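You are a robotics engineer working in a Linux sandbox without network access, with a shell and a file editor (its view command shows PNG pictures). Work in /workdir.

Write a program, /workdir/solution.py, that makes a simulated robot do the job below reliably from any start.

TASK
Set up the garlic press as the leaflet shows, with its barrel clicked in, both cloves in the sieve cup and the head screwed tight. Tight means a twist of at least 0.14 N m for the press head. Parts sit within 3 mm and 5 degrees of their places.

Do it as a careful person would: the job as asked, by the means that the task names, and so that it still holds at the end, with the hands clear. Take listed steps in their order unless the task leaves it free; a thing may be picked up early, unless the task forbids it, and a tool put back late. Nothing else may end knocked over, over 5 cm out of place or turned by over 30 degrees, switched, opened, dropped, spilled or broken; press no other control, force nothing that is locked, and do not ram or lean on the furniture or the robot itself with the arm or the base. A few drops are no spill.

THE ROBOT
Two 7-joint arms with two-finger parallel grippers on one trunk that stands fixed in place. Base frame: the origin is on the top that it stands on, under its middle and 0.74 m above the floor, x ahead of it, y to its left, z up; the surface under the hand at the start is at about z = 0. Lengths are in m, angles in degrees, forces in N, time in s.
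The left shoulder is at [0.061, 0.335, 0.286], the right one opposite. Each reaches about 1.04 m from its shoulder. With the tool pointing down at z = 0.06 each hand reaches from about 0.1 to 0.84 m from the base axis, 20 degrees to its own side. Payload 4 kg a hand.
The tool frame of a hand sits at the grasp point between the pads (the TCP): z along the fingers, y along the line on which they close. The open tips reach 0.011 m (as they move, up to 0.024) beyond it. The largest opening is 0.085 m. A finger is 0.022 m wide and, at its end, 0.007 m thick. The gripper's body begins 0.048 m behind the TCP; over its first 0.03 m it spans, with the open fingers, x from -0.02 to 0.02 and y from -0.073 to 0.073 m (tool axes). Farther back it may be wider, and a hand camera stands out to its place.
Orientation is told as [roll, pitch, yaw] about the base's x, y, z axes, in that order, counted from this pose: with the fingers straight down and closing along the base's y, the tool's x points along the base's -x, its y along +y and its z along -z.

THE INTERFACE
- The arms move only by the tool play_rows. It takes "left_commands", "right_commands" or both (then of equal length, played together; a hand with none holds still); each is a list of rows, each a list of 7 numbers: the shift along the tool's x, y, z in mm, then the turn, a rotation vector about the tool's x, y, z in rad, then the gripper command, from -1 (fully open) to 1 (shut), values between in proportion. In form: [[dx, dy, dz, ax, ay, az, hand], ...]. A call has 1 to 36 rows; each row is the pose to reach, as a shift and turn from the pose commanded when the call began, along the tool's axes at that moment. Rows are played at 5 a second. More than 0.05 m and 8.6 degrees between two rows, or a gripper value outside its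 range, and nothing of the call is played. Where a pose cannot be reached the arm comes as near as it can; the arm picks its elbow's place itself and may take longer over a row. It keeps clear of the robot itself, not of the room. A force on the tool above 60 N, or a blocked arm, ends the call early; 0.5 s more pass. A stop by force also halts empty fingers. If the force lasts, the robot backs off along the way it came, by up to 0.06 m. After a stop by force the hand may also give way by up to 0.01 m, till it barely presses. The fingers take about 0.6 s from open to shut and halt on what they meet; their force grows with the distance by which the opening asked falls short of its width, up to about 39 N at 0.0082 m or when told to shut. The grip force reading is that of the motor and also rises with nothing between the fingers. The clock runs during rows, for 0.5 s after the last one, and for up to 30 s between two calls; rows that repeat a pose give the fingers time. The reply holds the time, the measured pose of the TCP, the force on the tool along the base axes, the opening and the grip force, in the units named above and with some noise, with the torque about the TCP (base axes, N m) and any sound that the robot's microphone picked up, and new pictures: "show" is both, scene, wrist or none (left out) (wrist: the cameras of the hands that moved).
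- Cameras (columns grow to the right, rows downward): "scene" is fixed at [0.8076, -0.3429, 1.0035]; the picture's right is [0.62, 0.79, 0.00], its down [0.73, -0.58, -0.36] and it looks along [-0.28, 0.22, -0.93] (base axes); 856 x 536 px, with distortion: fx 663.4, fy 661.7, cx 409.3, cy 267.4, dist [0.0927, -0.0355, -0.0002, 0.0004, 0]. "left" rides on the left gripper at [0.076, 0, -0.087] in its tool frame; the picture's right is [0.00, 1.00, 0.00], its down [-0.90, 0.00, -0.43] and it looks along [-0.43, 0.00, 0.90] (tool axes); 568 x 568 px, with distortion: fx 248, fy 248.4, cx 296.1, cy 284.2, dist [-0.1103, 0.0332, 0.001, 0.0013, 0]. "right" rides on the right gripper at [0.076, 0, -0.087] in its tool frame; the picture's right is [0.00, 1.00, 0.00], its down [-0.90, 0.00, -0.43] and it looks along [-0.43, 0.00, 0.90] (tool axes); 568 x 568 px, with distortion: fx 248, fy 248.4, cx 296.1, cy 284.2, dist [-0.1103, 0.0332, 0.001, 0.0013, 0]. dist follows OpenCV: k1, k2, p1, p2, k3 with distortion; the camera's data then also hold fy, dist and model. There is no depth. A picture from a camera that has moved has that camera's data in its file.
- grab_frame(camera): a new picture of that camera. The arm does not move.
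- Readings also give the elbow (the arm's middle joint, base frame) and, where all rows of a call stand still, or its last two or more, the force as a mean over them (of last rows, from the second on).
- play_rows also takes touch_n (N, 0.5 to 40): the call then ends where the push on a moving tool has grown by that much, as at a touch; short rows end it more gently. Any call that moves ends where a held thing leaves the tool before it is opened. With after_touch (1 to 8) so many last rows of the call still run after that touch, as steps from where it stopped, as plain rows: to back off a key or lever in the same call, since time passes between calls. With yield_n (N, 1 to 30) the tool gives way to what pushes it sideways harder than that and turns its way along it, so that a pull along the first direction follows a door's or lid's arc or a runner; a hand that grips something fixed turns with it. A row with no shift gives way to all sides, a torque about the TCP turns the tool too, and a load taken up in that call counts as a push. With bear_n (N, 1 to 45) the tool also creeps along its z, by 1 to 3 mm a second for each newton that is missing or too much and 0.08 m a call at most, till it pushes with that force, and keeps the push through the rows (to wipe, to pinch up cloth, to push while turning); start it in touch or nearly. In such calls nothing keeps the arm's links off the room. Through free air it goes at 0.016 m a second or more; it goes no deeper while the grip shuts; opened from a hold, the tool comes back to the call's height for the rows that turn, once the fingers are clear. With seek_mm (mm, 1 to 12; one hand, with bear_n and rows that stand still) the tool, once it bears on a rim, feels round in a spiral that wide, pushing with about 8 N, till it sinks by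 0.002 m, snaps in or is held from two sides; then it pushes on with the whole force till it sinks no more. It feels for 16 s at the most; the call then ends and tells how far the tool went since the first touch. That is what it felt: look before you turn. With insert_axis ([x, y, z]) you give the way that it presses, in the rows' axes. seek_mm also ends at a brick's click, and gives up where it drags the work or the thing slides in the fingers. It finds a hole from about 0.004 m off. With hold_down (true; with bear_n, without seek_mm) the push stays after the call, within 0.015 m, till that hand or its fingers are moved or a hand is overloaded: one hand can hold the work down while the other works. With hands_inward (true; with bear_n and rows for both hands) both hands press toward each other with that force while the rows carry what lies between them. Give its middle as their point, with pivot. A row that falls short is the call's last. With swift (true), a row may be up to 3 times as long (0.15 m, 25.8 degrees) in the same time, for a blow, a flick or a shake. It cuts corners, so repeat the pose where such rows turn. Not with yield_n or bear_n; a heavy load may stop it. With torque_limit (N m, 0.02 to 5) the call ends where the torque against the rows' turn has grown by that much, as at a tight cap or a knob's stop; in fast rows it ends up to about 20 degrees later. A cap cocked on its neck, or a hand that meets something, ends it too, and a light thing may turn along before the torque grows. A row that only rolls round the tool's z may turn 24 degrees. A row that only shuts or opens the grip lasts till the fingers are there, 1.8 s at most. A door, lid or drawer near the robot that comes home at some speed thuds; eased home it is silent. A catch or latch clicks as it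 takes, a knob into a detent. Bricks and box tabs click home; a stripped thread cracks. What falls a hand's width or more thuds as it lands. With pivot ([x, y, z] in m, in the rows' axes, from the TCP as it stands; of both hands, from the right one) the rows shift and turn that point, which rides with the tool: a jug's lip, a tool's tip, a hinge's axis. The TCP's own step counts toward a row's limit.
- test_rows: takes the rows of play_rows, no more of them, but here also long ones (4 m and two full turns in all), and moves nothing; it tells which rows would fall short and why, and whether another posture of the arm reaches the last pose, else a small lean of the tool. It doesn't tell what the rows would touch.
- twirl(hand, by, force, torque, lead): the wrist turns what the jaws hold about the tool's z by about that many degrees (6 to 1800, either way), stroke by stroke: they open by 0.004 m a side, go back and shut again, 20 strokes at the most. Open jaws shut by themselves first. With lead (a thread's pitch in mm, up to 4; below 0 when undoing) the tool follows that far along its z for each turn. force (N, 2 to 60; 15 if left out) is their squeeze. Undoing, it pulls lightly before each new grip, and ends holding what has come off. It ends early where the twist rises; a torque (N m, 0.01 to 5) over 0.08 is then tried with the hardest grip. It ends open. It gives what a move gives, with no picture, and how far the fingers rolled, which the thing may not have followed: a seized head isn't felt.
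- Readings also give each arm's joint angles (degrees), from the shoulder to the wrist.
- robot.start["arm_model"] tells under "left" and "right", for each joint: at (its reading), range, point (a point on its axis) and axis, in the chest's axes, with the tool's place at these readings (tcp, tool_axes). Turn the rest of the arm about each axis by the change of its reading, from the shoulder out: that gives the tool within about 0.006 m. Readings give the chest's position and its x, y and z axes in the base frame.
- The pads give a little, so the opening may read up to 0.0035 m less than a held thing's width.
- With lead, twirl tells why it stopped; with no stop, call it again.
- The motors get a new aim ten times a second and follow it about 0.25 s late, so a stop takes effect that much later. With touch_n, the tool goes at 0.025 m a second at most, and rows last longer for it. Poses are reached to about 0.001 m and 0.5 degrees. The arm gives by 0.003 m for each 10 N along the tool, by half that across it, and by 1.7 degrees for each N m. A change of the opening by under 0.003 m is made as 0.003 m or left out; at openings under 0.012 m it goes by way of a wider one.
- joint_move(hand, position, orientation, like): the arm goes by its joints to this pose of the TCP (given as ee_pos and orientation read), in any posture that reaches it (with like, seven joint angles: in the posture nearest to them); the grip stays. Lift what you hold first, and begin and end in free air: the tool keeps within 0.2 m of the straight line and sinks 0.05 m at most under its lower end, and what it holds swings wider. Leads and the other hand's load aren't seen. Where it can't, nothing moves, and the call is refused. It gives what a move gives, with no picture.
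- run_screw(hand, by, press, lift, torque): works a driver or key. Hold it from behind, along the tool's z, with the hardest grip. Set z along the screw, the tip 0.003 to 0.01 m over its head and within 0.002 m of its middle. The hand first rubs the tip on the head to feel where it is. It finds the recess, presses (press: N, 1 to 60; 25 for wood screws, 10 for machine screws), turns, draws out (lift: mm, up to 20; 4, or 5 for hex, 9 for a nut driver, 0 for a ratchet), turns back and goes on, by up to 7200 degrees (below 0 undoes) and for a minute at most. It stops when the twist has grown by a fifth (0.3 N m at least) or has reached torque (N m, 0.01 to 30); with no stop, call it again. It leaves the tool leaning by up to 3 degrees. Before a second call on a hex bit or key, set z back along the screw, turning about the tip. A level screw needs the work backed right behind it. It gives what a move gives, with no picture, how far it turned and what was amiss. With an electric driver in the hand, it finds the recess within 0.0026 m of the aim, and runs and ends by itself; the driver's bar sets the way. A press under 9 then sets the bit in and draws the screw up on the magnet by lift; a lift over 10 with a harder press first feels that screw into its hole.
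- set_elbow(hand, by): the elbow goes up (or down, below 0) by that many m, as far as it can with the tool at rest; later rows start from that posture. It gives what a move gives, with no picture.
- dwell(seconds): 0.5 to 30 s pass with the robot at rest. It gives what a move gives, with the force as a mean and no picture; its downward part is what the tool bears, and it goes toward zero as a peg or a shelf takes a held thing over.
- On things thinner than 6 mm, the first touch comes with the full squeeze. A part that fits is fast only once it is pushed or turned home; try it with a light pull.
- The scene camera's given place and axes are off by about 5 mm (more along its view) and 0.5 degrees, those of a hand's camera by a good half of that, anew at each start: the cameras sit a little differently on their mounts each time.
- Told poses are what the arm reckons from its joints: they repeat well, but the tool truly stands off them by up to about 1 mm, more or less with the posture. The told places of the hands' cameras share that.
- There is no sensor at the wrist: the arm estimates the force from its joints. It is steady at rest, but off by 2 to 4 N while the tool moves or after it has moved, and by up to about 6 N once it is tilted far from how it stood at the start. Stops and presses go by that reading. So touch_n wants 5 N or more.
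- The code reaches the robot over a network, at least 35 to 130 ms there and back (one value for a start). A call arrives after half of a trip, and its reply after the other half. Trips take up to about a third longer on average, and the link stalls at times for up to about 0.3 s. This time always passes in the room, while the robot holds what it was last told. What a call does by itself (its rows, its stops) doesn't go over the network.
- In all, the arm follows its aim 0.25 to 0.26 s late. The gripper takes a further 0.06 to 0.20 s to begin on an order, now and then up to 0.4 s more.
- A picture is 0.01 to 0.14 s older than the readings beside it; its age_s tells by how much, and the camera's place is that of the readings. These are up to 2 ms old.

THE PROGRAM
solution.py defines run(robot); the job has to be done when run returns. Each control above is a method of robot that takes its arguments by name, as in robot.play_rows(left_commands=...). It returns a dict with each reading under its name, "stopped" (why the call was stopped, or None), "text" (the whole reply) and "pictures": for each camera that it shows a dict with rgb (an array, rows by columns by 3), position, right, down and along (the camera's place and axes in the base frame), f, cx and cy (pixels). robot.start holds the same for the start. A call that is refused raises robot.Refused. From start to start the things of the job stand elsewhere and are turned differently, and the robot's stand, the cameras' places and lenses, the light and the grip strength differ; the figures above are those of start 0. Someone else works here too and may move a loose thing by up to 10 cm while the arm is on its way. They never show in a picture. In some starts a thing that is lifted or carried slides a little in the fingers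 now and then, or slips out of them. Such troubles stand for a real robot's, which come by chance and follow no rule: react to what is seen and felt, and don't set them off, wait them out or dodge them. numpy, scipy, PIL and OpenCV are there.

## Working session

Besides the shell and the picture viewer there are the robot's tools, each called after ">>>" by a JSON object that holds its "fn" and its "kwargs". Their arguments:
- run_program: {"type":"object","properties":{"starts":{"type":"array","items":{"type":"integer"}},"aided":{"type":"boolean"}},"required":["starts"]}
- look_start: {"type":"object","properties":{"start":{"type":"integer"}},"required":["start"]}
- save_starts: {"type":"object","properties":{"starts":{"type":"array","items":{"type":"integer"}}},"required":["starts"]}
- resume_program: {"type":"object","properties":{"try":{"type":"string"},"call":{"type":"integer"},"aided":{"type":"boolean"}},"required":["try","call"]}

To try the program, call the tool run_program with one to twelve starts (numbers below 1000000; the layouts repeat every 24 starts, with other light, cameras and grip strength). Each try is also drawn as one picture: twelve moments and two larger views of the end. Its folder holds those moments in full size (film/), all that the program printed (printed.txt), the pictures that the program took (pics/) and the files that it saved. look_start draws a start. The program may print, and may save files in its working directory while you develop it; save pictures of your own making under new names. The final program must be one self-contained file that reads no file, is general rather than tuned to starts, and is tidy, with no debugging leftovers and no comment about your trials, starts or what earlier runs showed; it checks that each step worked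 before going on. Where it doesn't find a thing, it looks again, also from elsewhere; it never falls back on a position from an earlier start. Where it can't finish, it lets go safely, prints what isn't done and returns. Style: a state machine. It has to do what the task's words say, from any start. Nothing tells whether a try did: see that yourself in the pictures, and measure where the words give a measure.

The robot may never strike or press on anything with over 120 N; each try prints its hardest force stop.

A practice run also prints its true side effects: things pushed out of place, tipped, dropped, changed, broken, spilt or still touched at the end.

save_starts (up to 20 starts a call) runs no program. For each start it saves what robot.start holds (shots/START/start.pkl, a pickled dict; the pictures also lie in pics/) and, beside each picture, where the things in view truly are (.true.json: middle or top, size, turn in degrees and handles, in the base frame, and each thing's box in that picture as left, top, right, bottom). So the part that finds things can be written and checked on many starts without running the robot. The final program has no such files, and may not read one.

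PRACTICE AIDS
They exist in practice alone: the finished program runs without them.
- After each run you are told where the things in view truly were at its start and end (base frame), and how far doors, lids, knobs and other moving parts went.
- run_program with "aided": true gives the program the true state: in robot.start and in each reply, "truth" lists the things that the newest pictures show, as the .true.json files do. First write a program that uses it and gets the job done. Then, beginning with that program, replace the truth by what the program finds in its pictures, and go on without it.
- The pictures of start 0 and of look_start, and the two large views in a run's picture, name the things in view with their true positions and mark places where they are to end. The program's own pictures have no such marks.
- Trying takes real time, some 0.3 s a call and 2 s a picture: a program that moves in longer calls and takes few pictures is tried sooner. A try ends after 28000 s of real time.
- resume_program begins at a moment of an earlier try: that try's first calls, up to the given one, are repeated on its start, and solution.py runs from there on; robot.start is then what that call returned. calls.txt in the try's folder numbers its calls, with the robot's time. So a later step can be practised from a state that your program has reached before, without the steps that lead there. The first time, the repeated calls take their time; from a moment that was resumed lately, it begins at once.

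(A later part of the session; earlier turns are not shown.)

```bash
cd /workdir; cat src/a_geometry.py src/b_things.py
```

```text
import math
from collections import Counter, namedtuple
from enum import Enum
from functools import lru_cache
from itertools import islice

import cv2
import numpy as np
from scipy.sparse.csgraph import dijkstra
from scipy.spatial.transform import Rotation

# ----------------------------------------------------------------------------
# Poses (4 x 4 matrices, metres) and solids
# ----------------------------------------------------------------------------

UP = np.array([0.0, 0.0, 1.0])
TOOL_DOWN = np.diag([-1.0, 1.0, -1.0, 1.0])


def unit(v):
    v = np.asarray(v, float)
    return v / np.maximum(np.linalg.norm(v, axis=-1, keepdims=True), 1e-12)


def wrap(degrees, period=360.0):
    return (degrees + period / 2) % period - period / 2


def pose(R=None, t=(0.0, 0.0, 0.0)):
    T = np.eye(4)
    if R is not None:
        T[:3, :3] = R
    T[:3, 3] = t
    return T


def shift(x=0.0, y=0.0, z=0.0):
    return pose(t=(x, y, z))


def raised(T, height):
    return shift(z=height) @ T


def backed(T, distance):
    """A tool pose drawn back along its own fingers."""
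    return T @ shift(z=-distance)


def turn(axis, degrees):
    """Pose(s) turned about axis 0, 1 or 2."""
    a = np.radians(np.asarray(degrees, float))
    T = np.tile(np.eye(4), a.shape + (1, 1))
    i, j = (axis + 1) % 3, (axis + 2) % 3
    T[..., i, i] = T[..., j, j] = np.cos(a)
    T[..., j, i] = np.sin(a)
    T[..., i, j] = -np.sin(a)
    return T


def twist(six):
    """Pose from a shift and a rotation vector."""
    return pose(Rotation.from_rotvec(six[3:]).as_matrix(), six[:3])


def untwist(T):
    return np.r_[T[:3, 3], Rotation.from_matrix(T[:3, :3]).as_rotvec()]


def inv(T):
    return np.linalg.inv(T)


def apply(T, points):
    """Points (n, 3) under one pose or under each of a stack of poses."""
    return points @ np.swapaxes(T[..., :3, :3], -1, -2) + T[..., None, :3, 3]


def gap(A, B):
    """Distance (m) and angle (degrees) between two poses."""
    six = untwist(inv(A) @ B)
    return np.linalg.norm(six[:3]), math.degrees(np.linalg.norm(six[3:]))


def between(A, B, count):
    """`count` poses on the straight way from A to B, ending with B."""
    six = untwist(inv(A) @ B)
    return np.array([A @ twist(six * (i + 1) / count) for i in range(count)])


def heading(v):
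    return math.degrees(math.atan2(v[1], v[0]))


def lean(T):
    """Angle (degrees) between the z of a pose, or of each of a stack, and the vertical."""
    return np.degrees(np.arccos(np.clip(T[..., 2, 2], -1.0, 1.0)))


def ring(radius, count, start=0.0):
    a = np.radians(start + np.arange(count) * 360.0 / count)
    return radius * np.c_[np.cos(a), np.sin(a)]


class PlaneField:
    """Signed distance to a plane figure, looked up in a raster."""

    def __init__(self, loops):
        corners = np.vstack(loops)
        size = np.ptp(corners, axis=0)
        self.cell = max(0.0002, size.max() / 700)
        self.low = corners.min(0) - 0.03
        self.count = np.ceil((size + 0.06) / self.cell).astype(int)
        inside = np.zeros(self.count[::-1], np.uint8)
        cv2.fillPoly(inside, [np.round((loop - self.low) / self.cell * 16).astype(np.int32)
                              for loop in loops], 1, shift=4)
        self.field = self.cell * (cv2.distanceTransform(1 - inside, cv2.DIST_L2, 0)
                                  - cv2.distanceTransform(inside, cv2.DIST_L2, 0) + inside)

    def __call__(self, a, b):
        a, b = (a - self.low[0]) / self.cell + 0.5, (b - self.low[1]) / self.cell + 0.5
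        i, j = np.clip(a, 0, self.count[0] - 1), np.clip(b, 0, self.count[1] - 1)
        return self.field[j.astype(int), i.astype(int)] + self.cell * np.hypot(a - i, b - j)


def along_line(a, b, spacing):
    count = max(1, int(np.linalg.norm(b - a) / spacing))
    return a + np.outer((np.arange(count) + 0.5) / count, b - a), np.tile(unit(b - a), (count, 1))


class Turned:
    """A solid of revolution about z. The profile runs anticlockwise as (r, z) in mm."""

    def __init__(self, profile, at=None, tint=None, shows=True):
        self.profile = np.array(profile, float) / 1000
        self.at, self.tint, self.shows = np.eye(4) if at is None else at, tint, shows
        self.field = None

    def distance(self, p):
        if self.field is None:
            whole = np.vstack([self.profile, self.profile[::-1] * [-1, 1]])
            self.field = PlaneField([whole if self.profile[0, 0] == 0 else self.profile])
        return self.field(np.hypot(p[..., 0], p[..., 1]), p[..., 2])

    def corners(self):
        return np.vstack([np.c_[ring(r, 24), np.full(24, z)] for r, z in self.profile])

    def edges(self, eye, spacing):
        """Points and directions of the edges between a face seen from `eye` and a hidden one."""
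        lines = []
        steps = np.roll(self.profile, -1, 0) - self.profile
        for (r, z), before, after in zip(self.profile, np.roll(steps, 1, 0), steps):
            if r > 0 and before[0] * after[1] > before[1] * after[0]:
                around = ring(1.0, max(8, int(2 * math.pi * r / spacing)))
                seen = [dz * (around @ eye[:2] - r) > dr * (eye[2] - z) for dr, dz in (before, after)]
                around = around[seen[0] != seen[1]]
                lines.append((np.insert(r * around, 2, z, 1), np.insert(around[:, ::-1] * [-1, 1], 2, 0, 1)))
        reach, bearing = max(math.hypot(eye[0], eye[1]), 1e-6), math.atan2(eye[1], eye[0])
        for (r0, z0), (r1, z1) in zip(self.profile, self.profile[1:]):
            if z1 - z0 > 0.0005:
                cosine = (r0 + (r1 - r0) * (eye[2] - z0) / (z1 - z0)) / reach
                for side in (-1, 1) if abs(cosine) < 0.97 else ():
                    a = bearing + side * math.acos(cosine)
                    out = np.array([math.cos(a), math.sin(a), 0.0])
                    lines.append(along_line(r0 * out + z0 * UP, r1 * out + z1 * UP, spacing))
        return lines


class Slab:
    """A plane figure (outline first, then holes; mm) drawn out from z0 to z1."""

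    def __init__(self, loops, z0, z1, at=None, tint=None, shows=True):
        self.loops = [np.array(loop, float) / 1000 for loop in loops]
        self.z0, self.z1, self.shows = z0 / 1000, z1 / 1000, shows
        self.at, self.tint = np.eye(4) if at is None else at, tint
        self.field = None

    def distance(self, p):
        if self.field is None:
            self.field = PlaneField(self.loops)
        flat = self.field(p[..., 0], p[..., 1])
        tall = np.maximum(self.z0 - p[..., 2], p[..., 2] - self.z1)
        return np.hypot(np.maximum(flat, 0), np.maximum(tall, 0)) + np.minimum(np.maximum(flat, tall), 0)

    def corners(self):
        return np.vstack([np.insert(self.loops[0], 2, z, 1) for z in (self.z0, self.z1)])

    def edges(self, eye, spacing):
        """Points and directions of the edges between a face seen from `eye` and a hidden one."""
        lines = []
        for number, loop in enumerate(self.loops):
            step = np.roll(loop, -1, 0) - loop
            outward = np.c_[step[:, 1], -step[:, 0]] * (-1 if number else 1)
            seen = np.sum(outward * (eye[:2] - loop), 1) > 0
            for i, (a, d) in enumerate(zip(loop, step)):
                for z, face_seen in ((self.z0, eye[2] < self.z0), (self.z1, eye[2] > self.z1)):
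                    if seen[i] != face_seen:
                        lines.append(along_line(np.r_[a, z], np.r_[a + d, z], spacing))
                if seen[i] != seen[i - 1]:
                    lines.append(along_line(np.r_[a, self.z0], np.r_[a, self.z1], spacing))
        return lines


class Shape:
    """A rigid thing made of solids."""

    def __init__(self, *solids):
        self.solids = solids
        self.points = np.vstack([apply(s.at, s.corners()) for s in solids])
        self.low, self.high = self.points.min(0), self.points.max(0)
        self.middle = (self.low + self.high) / 2
        self.radius = np.linalg.norm(self.points - self.middle, axis=1).max()

    def distance(self, p):
        return np.min([s.distance((p - s.at[:3, 3]) @ s.at[:3, :3]) for s in self.solids], axis=0)

    def resting(self, R, place, height=0.0):
        """The pose, turned as R, with the middle over a place and the lowest point at a height."""
        T = shift(*place[:2]) @ R @ shift(*-self.middle)
        return raised(T, height - apply(T, self.points)[:, 2].min())

    @lru_cache(None)
    def skin(self, spacing, off=0.0):
        """Points all over the surface, or that far off it."""
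        steps = [np.arange(low - 0.7 * spacing, high + spacing, spacing) for low, high in zip(self.low, self.high)]
        grid = np.stack(np.meshgrid(*steps), -1).reshape(-1, 3)
        d = self.distance(grid)
        points = grid[(d > 0) & (d <= spacing)]
        for _ in range(2):
            points = points - self.normals(points, 0.001) * (self.distance(points)[:, None] - off)
        return points

    def normals(self, points, step=0.0005):
        return unit(np.stack([self.distance(points + e) - self.distance(points - e) for e in step * np.eye(3)], 1))

    def edges(self, eye, spacing):
        """Points and directions of the edges that can be seen from `eye`."""
        lines = [(apply(s.at, p), d @ s.at[:3, :3].T) for s in self.solids if s.shows
                 for p, d in s.edges((eye - s.at[:3, 3]) @ s.at[:3, :3], spacing)]
        points, directions = np.vstack([p for p, _ in lines]), np.vstack([d for _, d in lines])
        seen = ~self.hides(points, eye, -0.0002)
        return points[seen], directions[seen]

    def hides(self, points, eye, margin):
        """Which points lie behind this shape, grown by `margin`, as seen from `eye`."""
        way = unit(eye - points)
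        nearest = np.sum((self.middle - points) * way, 1)
        miss = np.linalg.norm(points + nearest[:, None] * way - self.middle, axis=1)
        radius = self.radius + margin
        near = np.flatnonzero((miss < radius) & (nearest > -radius))
        run = np.maximum(nearest[near] - radius, 0.0008)
        end = np.minimum(nearest[near] + radius, np.linalg.norm(eye - points[near], axis=1) - 0.02)
        hidden = np.zeros(len(points), bool)
        least = 0.0005
        while len(near):
            d = self.distance(points[near] + run[:, None] * way[near]) - margin
            hidden[near[d < 0]] = True
            run, least = run + np.maximum(d, least), least * 1.06
            going = (d >= 0) & (run < end)
            near, run, end = near[going], run[going], end[going]
        return hidden


def box(x0, x1, y0, y1, z0, z1, **more):
    return Slab([[(x0, y0), (x1, y0), (x1, y1), (x0, y1)]], z0, z1, **more)


def rod(radius, z0, z1, **more):
    return Turned([(0, z0), (radius, z0), (radius, z1), (0, z1)], **more)


# ----------------------------------------------------------------------------
# The things of the job and the robot's fixed parts (mm)
# ----------------------------------------------------------------------------

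def post(x):
    return Turned([(0, 15), (9, 15), (9, 70), (4.9, 70), (4.9, 84), (2.9, 88), (0, 88)], at=shift(x))


YOKE_SIDE = [(74, 8), (66, 16), (44, 16), (22, 36), (-22, 36), (-44, 16), (-66, 16), (-74, 8)]
YOKE_HOLES = [ring(28.5, 6), ring(5.7, 8) + (60, 0), ring(5.7, 8) - (60, 0)]

SHAPES = {
    "leaflet": Shape(box(-210, 210, 0, 1, 0, 306, at=shift(y=-0.093) @ turn(0, -30)),
                     Slab([[(-90, 0), (96, 0), (62, 260)]], -210, 210, at=turn(1, 90) @ turn(2, 90), shows=False)),
    "stand": Shape(box(-84.7, 84.7, -54.7, 54.7, 4.5, 13.7, tint="green"), post(0.06), post(-0.06),
                   box(-82, 82, -52, 52, 0, 15, shows=False), Slab([ring(27, 16), ring(24, 16)], 15, 21, shows=False)),
    "saucer": Shape(Turned([(0, 0), (36, 0), (55, 12.5), (55, 15), (50, 13.5), (37.5, 4), (0, 4)], tint="pale")),
    "catch cup": Shape(Turned([(0, 0), (21.7, 0), (26.4, 32), (20.5, 1.5), (0, 1.5)], tint="steel")),
    "yoke": Shape(Slab([YOKE_SIDE + [(-x, -y) for x, y in YOKE_SIDE], *YOKE_HOLES], -5, 5, tint="green")),
    "barrel": Shape(Turned([(15.3, 0), (21.7, 0), (21.7, 23.3), (28.5, 23.3), (28.5, 26.2), (23, 26.2), (23, 56.8),
                            (21.2, 58), (21.2, 3), (15.3, 3)], tint="brass"),
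                    Slab([ring(25.5, 12), ring(21.2, 12)], 10, 23, tint="brass", shows=False)),
    "sieve cup": Shape(Turned([(0, 0), (19.8, 0), (19.8, 44), (18.5, 1.5), (0, 1.5)], tint="steel")),
    "clove": Shape(Turned([(0, -13.5), (4.6, -12.6), (6.6, -9), (7.2, -4), (6.6, 1), (4.6, 6), (2, 10.5), (0, 13.5)],
                          at=turn(1, 90), tint="garlic")),
    "head": Shape(Turned([(0, 11), (24, 11), (24, 0), (27, 0), (27, 14.5), (12.6, 14.5), (12.6, 32.5), (0, 32.5)], tint="brass"),
                  rod(17.5, 1, 11, shows=False), rod(4.7, 32.5, 60, shows=False),
                  rod(6, -26.3, 26.3, at=shift(z=0.064) @ turn(1, 90))),
}

# The ways in which a thing can rest on the table, the usual one first, each with the
# turn about the vertical (degrees) after which it looks the same again.
FLAT, OVER = np.eye(4), turn(1, 180)
RESTS = {"stand": [(FLAT, 180)], "saucer": [(FLAT, 0)], "yoke": [(FLAT, 180)],
         "clove": [(FLAT, 360), (turn(1, 30), 360)], "catch cup": [(FLAT, 0), (turn(1, 81.1), 360), (OVER, 0)],
         "sieve cup": [(FLAT, 0), (turn(1, 90), 360), (OVER, 0)],
         "barrel": [(FLAT, 0), (turn(1, 100.2), 360), (turn(1, 73.1), 360), (OVER, 0)],
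         "head": [(turn(1, 90), 360), (turn(0, 112), 360), (FLAT, 180)]}

MAST = Shape(rod(46, 0, 50), rod(36, 50, 90), box(-90, 75, -28, 28, 80, 115),
             box(-22, 16, -18, 18, 0, 900, at=shift(z=0.1) @ turn(1, -13)))


def finger_reach(opening):
    """How far (m) the fingertips lie beyond the TCP at an opening."""
    return 0.011 + math.sqrt(0.0572 ** 2 - (opening / 2 - 0.0055) ** 2) - 0.0436


@lru_cache(None)
def hand_shape(millimetres):
    """The gripper with its camera, in the tool frame, at an opening."""
    half, tip = millimetres / 2, 1000 * finger_reach(millimetres / 1000)
    knuckle = 58 + 0.22 * half
    across = turn(1, 90) @ turn(2, 90)
    solids = [rod(38, -175, -92), box(-20, 20, -43, 43, -95, -65), box(-20, 20, -20, 20, -65, -56),
              box(-55, -30, -17, 17, -116, -78), box(30, 76, -46, 46, -162, -138),
              box(-13, 13, -22, 22, -25, 2, at=shift(0.076, 0, -0.087) @ turn(1, -25.6))]
    for side in (1, -1):
        pad = [(half, tip), (half, tip - 38), (half + 14, tip - 38), (half + 13, tip - 18), (half + 7, tip)]
        link = [(half - 1, tip - 38), (8, -80), (knuckle, -85), (knuckle + 3, -72), (half + 21, tip - 40)]
        for figure, width in ((pad, 11), (link, 19)):
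            solids.append(Slab([[(side * y, z) for y, z in figure[::side]]], -width, width, at=across))
    return Shape(*solids)
```

```bash
cd /workdir; cat src/c_arm.py src/d_room.py
```

```text
# ----------------------------------------------------------------------------
# The arms
# ----------------------------------------------------------------------------

class Trouble(Exception):
    """A step went wrong in a way that another attempt may put right."""


class Dropped(Trouble):
    """The held thing has left the fingers."""


def euler_zyz(R):
    return np.degrees(np.stack([np.arctan2(R[..., 1, 2], R[..., 0, 2]), np.arccos(np.clip(R[..., 2, 2], -1, 1)),
                                np.arctan2(R[..., 2, 1], -R[..., 2, 0])], -1))


class Chain:
    """Kinematics of one arm; joint angles are in degrees and come in stacks."""

    UPPER, FORE, HAND = 0.4208, 0.3143, 0.3095
    SWIVELS = np.radians([0, -15, 15, -30, 30, -50, 50, -70, 70])

    def __init__(self, start, side):
        model = start["arm_model"][side]
        chest = pose(np.transpose(start["chest axes"]), start["chest position"])
        self.zero = np.array(model["at"])
        self.low, self.high = np.transpose(model["range"])
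        self.points = apply(chest, np.array(model["point"]))
        self.axes = unit(np.array(model["axis"]) @ chest[:3, :3].T)
        self.tool = chest @ pose(Rotation.from_matrix(np.transpose(model["tool_axes"])).as_matrix(), model["tcp"])
        self.shoulder = np.r_[self.points[0, :2], self.points[1, 2]]
        self.sense = np.sign(self.axes[0, 2])
        self.cross = np.cross(np.eye(3), self.axes[:, None])

    def forward(self, q):
        """Tool poses, and a point on each joint's axis with that axis."""
        a = np.radians(q - self.zero)[..., None, None]
        steps = np.tile(np.eye(4), q.shape + (1, 1))
        steps[..., :3, :3] += np.sin(a) * self.cross + (1 - np.cos(a)) * (self.cross @ self.cross)
        steps[..., :3, 3] = self.points - (steps[..., :3, :3] @ self.points[..., None])[..., 0]
        for j in range(1, 7):
            steps[:, j] = steps[:, j - 1] @ steps[:, j]
        turned = steps[..., :3, :3]
        return (steps[:, 6] @ self.tool, (turned @ self.points[..., None])[..., 0] + steps[..., :3, 3],
                (turned @ self.axes[..., None])[..., 0])

    def solve(self, targets, q, rounds=12):
        """The postures nearest to q that reach the targets, and which of them do."""
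        for _ in range(rounds):
            T, points, axes = self.forward(q)
            miss = np.c_[targets[:, :3, 3] - T[:, :3, 3],
                         Rotation.from_matrix(targets[:, :3, :3] @ T[:, :3, :3].swapaxes(1, 2)).as_rotvec()]
            reached = np.linalg.norm(miss * [1, 1, 1, 0.1, 0.1, 0.1], axis=1) < 0.0003
            if reached.all():
                break
            J = np.concatenate([np.cross(axes, T[:, None, :3, 3] - points), axes], 2)
            step = np.degrees(J @ np.linalg.solve(J.swapaxes(1, 2) @ J + 1e-4 * np.eye(6), miss[..., None]))[..., 0]
            step /= np.maximum(1, np.abs(step).max(1, keepdims=True) / 15)
            q = np.clip(q + step, self.low + 3, self.high - 3)
        return q, reached

    def follow(self, q, *targets):
        """Postures along straight ways from posture q through the targets, or None."""
        way, T = [q[None]], self.forward(q[None])[0][0]
        for target in targets:
            distance, angle = gap(T, target)
            for T in between(T, target, 1 + int(distance / 0.012 + angle / 12)):
                q, reached = self.solve(T[None], way[-1])
                if not reached[0] or np.abs(q - way[-1]).max() > 20:
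                    return None
                way.append(q)
        return np.vstack(way)

    def postures(self, targets):
        """Rough postures for the targets: the number of the target of each, and the angles."""
        wrist = targets[:, :3, 3] - self.HAND * targets[:, :3, 2] - self.shoulder
        span = np.linalg.norm(wrist, axis=1)
        which = np.flatnonzero((span > 0.245) & (span < 0.733))
        wrist, span = wrist[which, None], span[which, None, None]
        out = wrist / span
        above = unit(UP - out * out[..., 2:])
        aside = np.cos(self.SWIVELS)[:, None] * above + np.sin(self.SWIVELS)[:, None] * np.cross(above, out)
        along = (self.UPPER ** 2 - self.FORE ** 2 + span ** 2) / (2 * span)
        elbow = along * out + np.sqrt(self.UPPER ** 2 - along ** 2) * aside
        upper, fore = elbow / self.UPPER, (wrist - elbow) / self.FORE
        hinge = unit(np.cross(upper, fore))
        bend = np.degrees(np.arccos(np.sum(upper * fore, -1, keepdims=True)))
        first = euler_zyz(np.stack([np.cross(hinge, upper), hinge, upper], -1))
        last = euler_zyz(np.stack([np.cross(hinge, fore), hinge, fore], -2) @ targets[which, None, :3, :3] * [-1, -1, 1])
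        s = self.sense
        q = np.array([np.concatenate([a, bend, b], -1) for a in (first, first * [1, -1, 1] + [180, 0, 180])
                      for b in (last, last * [1, -1, 1] + [180, 0, 180])])
        q = wrap(q * [s, 1, -s, 1, -s, 1, -s]).reshape(-1, 7)
        which = np.tile(np.repeat(which, len(self.SWIVELS)), 4)
        allowed = np.all((q > self.low + 3) & (q < self.high - 3), 1)
        return which[allowed], q[allowed]

    def strain(self, q):
        """How awkward postures are: twisted, near a joint's end or near a singularity."""
        room = np.minimum(q - self.low, self.high - q)
        return (np.sum((q * [1 / 150, 0, 1 / 70, 0, 1 / 110, 0, 1 / 300]) ** 2, 1)
                + np.sum(np.maximum(0, 1 - room / [25, 15, 25, 18, 25, 15, 30]) ** 2, 1) * 3
                + np.maximum(0, 1 - np.abs(q[:, 5]) / 20) ** 2)

    def balls(self, T, joints):
        """Centres of the balls that cover the arm and its hand; their radii are BALLS."""
        shoulder = np.broadcast_to(self.shoulder, joints[:, 0].shape)
        corners = [shoulder * [1, 1, 0.2], shoulder, joints[:, 3], joints[:, 5], T[:, :3, 3] - 0.175 * T[:, :3, 2]]
        links = [a + (b - a) * (i + 1) / count for a, b, count in zip(corners, corners[1:], (4, 8, 6, 3))
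                 for i in range(count)]
        return np.concatenate([np.stack(links, 1), apply(T, HAND_BALLS[:, :3])], 1)


HAND_BALLS = np.array([(0, 0, -0.125, 0.05), (0, 0.03, -0.065, 0.05), (0, -0.03, -0.065, 0.05), (0, 0.03, -0.01, 0.035),
                       (0, -0.03, -0.01, 0.035), (0.055, 0.02, -0.15, 0.036), (0.055, -0.02, -0.15, 0.036),
                       (0.08, 0, -0.097, 0.03)])
BALLS = np.r_[[0.055] * 3, 0.065, [0.052] * 7, 0.06, [0.048] * 5, 0.052, [0.043] * 3, HAND_BALLS[:, 3]]
LINKS = len(BALLS) - len(HAND_BALLS)
WIDE = 0.085


class Arm:
    """One arm with its gripper and camera, and what it last reported."""

    def __init__(self, robot, side, ear):
        self.robot, self.side, self.ear = robot, side, ear
        self.chain = Chain(robot.start, side)
        self.read(robot.start)
        self.asked = WIDE
        self.mount = inv(self.T) @ camera_pose(robot.start["pictures"][side])
        self.calibrated = False
        self.load, self.hold = None, None

    def read(self, reply):
        side = self.side + "_"
        turned = Rotation.from_euler("xyz", reply[side + "orientation"], degrees=True).as_matrix()
        self.T = pose(turned @ TOOL_DOWN[:3, :3], reply[side + "ee_pos"])
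        self.q = np.array(reply[side + "joint angles"], float)
        self.opening, self.squeeze = reply[side + "gripper_width"], reply[side + "gripper_force"]

    def call(self, control, **arguments):
        """Use a control that moves the arm. Returns whether a touch or a twist ended it."""
        try:
            reply = getattr(self.robot, control)(**arguments)
        except self.robot.Refused as refusal:
            raise Trouble(f"a move of the {self.side} arm was refused: {refusal}") from None
        self.read(reply)
        self.ear(reply["text"])
        stop = reply["stopped"] or ""
        if self.load:
            self.load.T = self.T @ self.hold
            if "left the tool" in stop:
                raise Dropped(f"the {self.load.name} slipped out of the fingers")
        expected = "asked" in stop or "left the tool" in stop or "seek_mm" in arguments
        if "out of reach" in reply["text"] or stop and not expected:
            raise Trouble(f"the {self.side} arm stopped short: {stop or 'out of reach'}")
        return bool(stop)

    def play(self, way, **feel):
        """Go through poses, one a row. Returns whether a touch or a twist ended the move."""
        for first in range(0, len(way), 36):
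            begin = way[first - 1] if first else self.T
            rows = [[*map(float, untwist(inv(begin) @ T) * [1000, 1000, 1000, 1, 1, 1]), 1 - 2 * self.asked / WIDE]
                    for T in way[first:first + 36]]
            if self.call("play_rows", **{self.side + "_commands": rows}, **feel):
                return True
        return False

    def stay(self, rows, **feel):
        self.play([self.T] * rows, **feel)

    def move(self, target, pace=0.02, **feel):
        """Go straight to a pose by at most `pace` a row."""
        distance, angle = gap(self.T, target)
        return self.play([*between(self.T, target, max(1, math.ceil(max(distance / pace, angle / 6)))), target], **feel)

    def jaws(self, opening):
        self.asked = float(np.clip(opening, 0.0, WIDE))
        self.stay(3)

    def swing(self, q):
        """Go by the joints to a posture."""
        target = self.chain.forward(q[None])[0][0]
        angles = Rotation.from_matrix((target @ TOOL_DOWN)[:3, :3]).as_euler("xyz", degrees=True)
        self.call("joint_move", hand=self.side, position=target[:3, 3].tolist(), orientation=angles.tolist(), like=q.tolist())
        if gap(self.T, target)[0] > 0.01:
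            raise Trouble(f"the {self.side} arm did not arrive")


# ----------------------------------------------------------------------------
# What stands where, and how to get round it
# ----------------------------------------------------------------------------

class Thing:
    def __init__(self, name, kind=None):
        self.name, self.kind = name, kind or name
        self.shape = SHAPES[self.kind]
        self.T = None           # its pose as last seen
        self.doubt = 0.0        # how far (m) that pose may be off
        self.lost = True
        self.seated = False     # whether it is in its place on the stand

    def middle(self):
        return apply(self.T, self.shape.middle[None])[0]


@lru_cache(None)
def hand_points(millimetres):
    """Points on the gripper: close together on the fingers, farther apart and standing off behind them."""
    fine, middle, coarse = (hand_shape(millimetres).skin(*how) for how in ((0.006,), (0.01,), (0.015, 0.005)))
    return np.vstack([fine[fine[:, 2] > -0.02], middle[np.abs(middle[:, 2] + 0.043) < 0.023], coarse[coarse[:, 2] < -0.064]])


def tool_points(opening, load=None, hold=None):
    points = hand_points(round(1000 * opening))
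    return np.vstack([points, apply(hold, load.shape.skin(0.009))]) if load else points


def distances(shape, T, points):
    """Distances of points from a shape; exact only where they come near it."""
    local = (points - T[:3, 3]) @ T[:3, :3]
    d = np.linalg.norm(np.maximum(np.maximum(shape.low - local, local - shape.high), 0), axis=-1)
    near = d < 0.09
    d[near] = shape.distance(local[near])
    return d


class Balls:
    """An arm as it stands in the way of a camera."""

    def __init__(self, centres, radii):
        self.centres, self.radii = centres, radii

    def hides(self, points, eye, margin):
        way, to = unit(points - eye), self.centres - eye
        along = np.clip(way @ to.T, 0, np.linalg.norm(points - eye, axis=1)[:, None])
        return np.any(np.sum(to ** 2, 1) - 2 * along * (way @ to.T) + along ** 2 < (self.radii + margin) ** 2, 1)


def hidden(points, eye, screens):
    """Which points lie behind one of the screens, given as (shape, pose, margin)."""
    behind = np.zeros(len(points), bool)
    for shape, T, margin in screens:
        back = inv(T)
        behind[~behind] = shape.hides(apply(back, points[~behind]), apply(back, eye[None])[0], margin)
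    return behind


class Room:
    """The table with the things on it, the robot, and the space that the arms keep to."""

    REACH = np.array([(-0.2, -0.53), (0.72, 0.47)])
    PARKED = np.array([0.0, -15, 0, 65, 0, 110, 0])

    def __init__(self, arms):
        self.arms = arms
        self.things = {name: Thing(name) for name in SHAPES if name != "clove"}
        self.things.update({name: Thing(name, "clove") for name in ("first clove", "second clove")})
        self.random = np.random.default_rng(0)

    def known(self, skip=()):
        return [t for t in self.things.values() if t.T is not None and t not in skip]

    def obstacles(self, skip=()):
        return [(MAST, FLAT, 0.006)] + [(t.shape, t.T, t.doubt * (t.kind != "saucer")) for t in self.known(skip)]

    def loose(self):
        """The things that stand by themselves."""
        return [t for t in self.things.values() if not t.seated and all(t is not arm.load for arm in self.arms)]

    def parts(self, thing):
        """A thing's shape, for the stand with those of the parts seated on it, in its own frame."""
        riders = [t for t in self.known() if t.seated and thing.kind == "stand" and t.kind != "clove"]
        return [(t.shape, inv(thing.T) @ t.T) for t in [thing] + riders]

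    def put(self, thing, T, doubt):
        """Record where a thing is; seated parts go with the stand."""
        for rider in self.known():
            if rider.seated and thing.kind == "stand":
                rider.T = T @ inv(thing.T) @ rider.T
        thing.T, thing.doubt, thing.lost = T, doubt, False

    def platforms(self, kind):
        """What a thing of this kind can lie on other than the table: (height, pose, half sizes)."""
        stand, saucer, yoke = (self.things[name] for name in ("stand", "saucer", "yoke"))
        if kind in ("stand", "saucer"):
            return []
        found = [(0.015, stand.T, (0.085, 0.055))] if not stand.lost else []
        if kind == "clove" and not saucer.lost:
            found.append((0.004, saucer.T, (0.045, 0.045)))
        if kind == "clove" and yoke.seated:
            found.append((0.08, yoke.T, (0.07, 0.035)))
        return found

    def supports(self, kind, area):
        """The heights and areas where a thing of this kind may lie."""
        return [(0.0, area)] + [(height, T[:2, 3] + np.outer((-1, 1), (1, 1)) * np.hypot(*half))
                                for height, T, half in self.platforms(kind)]

    def rests_at(self, kind, place, height):
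        """Whether there is something at that height under a place."""
        under = [h for h, T, half in self.platforms(kind) if np.all(np.abs(apply(inv(T), place[None])[0, :2]) < half)]
        return height in under or not under and height == 0

    def has_room(self, thing, T):
        """Whether a thing could be at a pose without going through another."""
        points = apply(T, thing.shape.skin(0.009))
        return all(np.mean(distances(t.shape, t.T, points) < 0.002) < 0.25 and
                   np.linalg.norm(apply(T, thing.shape.middle[None])[0] - t.middle()) > 0.01
                   for t in self.known((thing,)) if not t.lost and (thing.kind, t.kind) != ("clove", "saucer"))

    def screens(self, looking=None):
        """What stands between a camera and the table: (shape, pose, margin)."""
        found = [(MAST, FLAT, 0.01)] + [(t.shape, t.T, 0.01) for t in self.known() if t.kind == "leaflet"]
        for arm in self.arms:
            balls = arm.chain.balls(*arm.chain.forward(arm.q[None])[:2])[0]
            count = LINKS - 1 if arm is looking else len(balls)
            found.append((Balls(np.vstack([balls[0] * [1, 1, 0.2], balls[:count]]), np.r_[BALLS[0], BALLS[:count]]), FLAT, 0.005))
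        if looking:
            found.append((hand_shape(round(1000 * looking.opening)), looking.T, 0.002))
        return found

    def free_spots(self, part):
        """Some clear spots of the table to put a part down on, with their costs."""
        spots = np.stack(np.meshgrid(np.arange(0.12, 0.73, 0.02), np.arange(-0.34, 0.37, 0.02), [0.03]), -1).reshape(-1, 3)
        clear = np.min([distances(shape, T, spots) - doubt for shape, T, doubt in self.obstacles((part,))], 0) - part.shape.radius
        spans = np.array([np.linalg.norm(spots[:, :2] - arm.chain.shoulder[:2], axis=1) for arm in self.arms])
        stand = self.things["stand"].middle()
        handy = np.abs(spans - 0.48) + 0.3 * np.array([np.linalg.norm(stand[:2] - arm.chain.shoulder[:2]) > 0.68
                                                       for arm in self.arms])[:, None]
        cost = (3 * np.linalg.norm(spots - stand, axis=1) + 2 * np.linalg.norm(spots - part.middle(), axis=1)
                + 3 * np.maximum(0, 1 - clear / 0.07) + 20 * np.maximum(0, handy.min(0) - 0.12))
        cost[(clear < 0.02) | (spans.min(0) < 0.17)] = np.inf
        chosen = []
        while len(chosen) < 6 and np.isfinite(cost.min()):
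            chosen.append((spots[cost.argmin()], cost.min()))
            cost[np.linalg.norm(spots - chosen[-1][0], axis=1) < 0.07] = np.inf
        return chosen

    def bounds(self):
        """The space round the robot, widened where things of the job stand."""
        places = [t.middle()[:2] + side for t in self.known() if t.kind != "leaflet" for side in (-0.13, 0.13)]
        corners = np.vstack([self.REACH, *places])
        return corners.min(0), corners.max(0)

    def tool_gaps(self, tools, points, skip=()):
        """For each tool pose, how far the points that ride with it keep from the table and the things."""
        floor = 0.28 if self.things["leaflet"].T is None else 0.0
        gaps = (tools[:, 2, :3] @ points.T).min(1) + tools[:, 2, 3] - floor
        middle = (points.min(0) + points.max(0)) / 2
        radius, centres = np.linalg.norm(points - middle, axis=1).max(), apply(tools, middle[None])[:, 0]
        for shape, T, doubt in self.obstacles(skip):
            near = np.flatnonzero((distances(shape, T, centres) < radius + 0.035) & (gaps > 0))
            if len(near):
                local = apply(inv(T) @ tools[near], points)
                rows, columns = np.nonzero(np.all((local > shape.low - 0.035) & (local < shape.high + 0.035), 2))
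                np.minimum.at(gaps, near[rows], shape.distance(local[rows, columns]) - doubt)
        return gaps

    def arm_gaps(self, arm, q, skip=(), other_parked=True):
        """For each posture, how far the arm keeps from the room, the things and the rest of the robot."""
        balls = arm.chain.balls(*arm.chain.forward(q)[:2])
        other, = (a for a in self.arms if a is not arm)
        others = other.chain.balls(*other.chain.forward((self.PARKED if other_parked else other.q)[None])[:2])[0]
        low, high = self.bounds()
        gaps = np.minimum(balls[..., :2] - low, high - balls[..., :2]).min(2)
        gaps = np.minimum(gaps, (np.linalg.norm(balls[:, :, None] - others, axis=3) - BALLS).min(2) - 0.02)
        own = np.linalg.norm(balls[:, LINKS - 2:, None] - balls[:, None, :9], axis=3) - BALLS[:9]
        gaps[:, LINKS - 2:] = np.minimum(gaps[:, LINKS - 2:], own.min(2))
        links = balls[:, 4:LINKS]
        beneath = np.min([links[..., 2]] + [distances(shape, T, links) - doubt for shape, T, doubt in self.obstacles(skip)], 0)
        gaps[:, 4:LINKS] = np.minimum(gaps[:, 4:LINKS], beneath)
        return (gaps - BALLS)[:, 4:].min(1)

    def is_clear(self, arm, way, points, margin, skip=()):
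        """Whether the arm may go through these postures."""
        return (way is not None and self.arm_gaps(arm, way, skip).min() > 0.01
                and self.tool_gaps(arm.chain.forward(way)[0], points, skip).min() > margin)

    def postures(self, arm, targets, near=None, costs=0.0, skip=(), each=2):
        """Postures that reach one of the tool poses, the best first: (cost, number of the pose, angles)."""
        which, q = arm.chain.postures(targets)
        cost = arm.chain.strain(q) + np.broadcast_to(costs, len(targets))[which]
        if near is not None:
            cost += np.abs(q - near).max(1) / 200 + np.abs(q - near).sum(1) / 600
        given = Counter()
        order = np.argsort(cost)
        while len(order):
            batch, order = order[:120], order[120:]
            exact, reached = arm.chain.solve(targets[which[batch]], q[batch])
            for i in np.flatnonzero(reached & (self.arm_gaps(arm, exact, skip) > 0.02)):
                number = which[batch[i]]
                given[number] += 1
                if given[number] <= each:
                    yield cost[batch[i]], number, exact[i]
            order = order[np.array([given[number] < each for number in which[order]], bool)]

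    def route(self, arm, goal):
        """Postures to swing through to a goal. A load is carried as low as is safe."""
        chain, points, skip = arm.chain, tool_points(arm.opening, arm.load, arm.hold), (arm.load,)

        def spare(q):
            return np.minimum(self.arm_gaps(arm, q, skip, other_parked=False) - 0.015,
                              self.tool_gaps(chain.forward(q)[0], points, skip) - 0.02)

        def heights(T):
            return (T[:, 2, :3] @ points.T).min(1) + T[:, 2, 3]

        shares, levels = (a.ravel() for a in np.meshgrid([0, 0.2, 0.4, 0.6, 0.8, 1], [0.04, 0.07, 0.11, 0.15, 0.22, 0.32]))
        seeds = arm.q + shares[:, None] * (goal - arm.q)
        targets = chain.forward(seeds)[0]
        targets[:, 2, 3] += levels - heights(targets)
        nodes = np.vstack([arm.q, goal, chain.solve(targets, seeds)[0]])
        for extra in (0, 120, 400):
            stray = self.random.normal(0, 1, (extra, 7)) * self.random.uniform(5, 50, (extra, 1))
            middles = arm.q + self.random.uniform(0, 1, (extra, 1)) * (goal - arm.q)
            nodes = np.vstack([nodes, np.clip(middles + stray, chain.low + 5, chain.high - 5)])
            spares = spare(nodes)
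            kept = (spares > 0) | (np.arange(len(nodes)) < 2)
            nodes, allowed = nodes[kept], np.minimum(spares[kept] - 0.001, 0)
            height = heights(chain.forward(nodes)[0])
            cost = 1 + np.abs(nodes[:, None] - nodes).max(2) / 20
            if arm.load:
                cost *= 1 + 12 * (height[:, None] + height)
            checked = set()
            for _ in range(250):
                before = dijkstra(cost, indices=1, return_predecessors=True)[1]
                path = [0]
                while path[-1] > 1 or len(path) == 1:
                    path.append(before[path[-1]])
                if path[-1] < 0:
                    break
                for a, b in zip(path, path[1:]):
                    if (a, b) not in checked:
                        checked.add((a, b))
                        way = np.linspace(nodes[a], nodes[b], 3 + int(np.abs(nodes[a] - nodes[b]).sum() / 5))
                        if spare(way).min() < min(allowed[a], allowed[b]):
                            cost[a, b] = cost[b, a] = 0
                            break
                else:
                    return nodes[path[1:]]
        raise Trouble(f"no free way for the {arm.side} arm")

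    def travel(self, arm, goal):
        """Swing to a posture in stretches so short that the tool stays near a straight line."""
        if np.abs(goal - arm.q).max() < 0.5:
            return
        stops = list(self.route(arm, goal))
        while stops:
            track = arm.chain.forward(np.linspace(arm.q, stops[0], 11))[0][:, :3, 3]
            bulge = np.linalg.norm(track - np.linspace(track[0], track[-1], 11), axis=1).max()
            if bulge > 0.12 or track[:, 2].min() < min(track[0, 2], track[-1, 2]) - 0.03:
                stops.insert(0, (arm.q + stops[0]) / 2)
            else:
                arm.swing(stops.pop(0))

    def park(self, arm):
        """Fold the arm up high, out of the way of the other arm and of the scene camera."""
        self.travel(arm, np.r_[self.PARKED[:6], np.clip(arm.q[6], -165, 165)])
```

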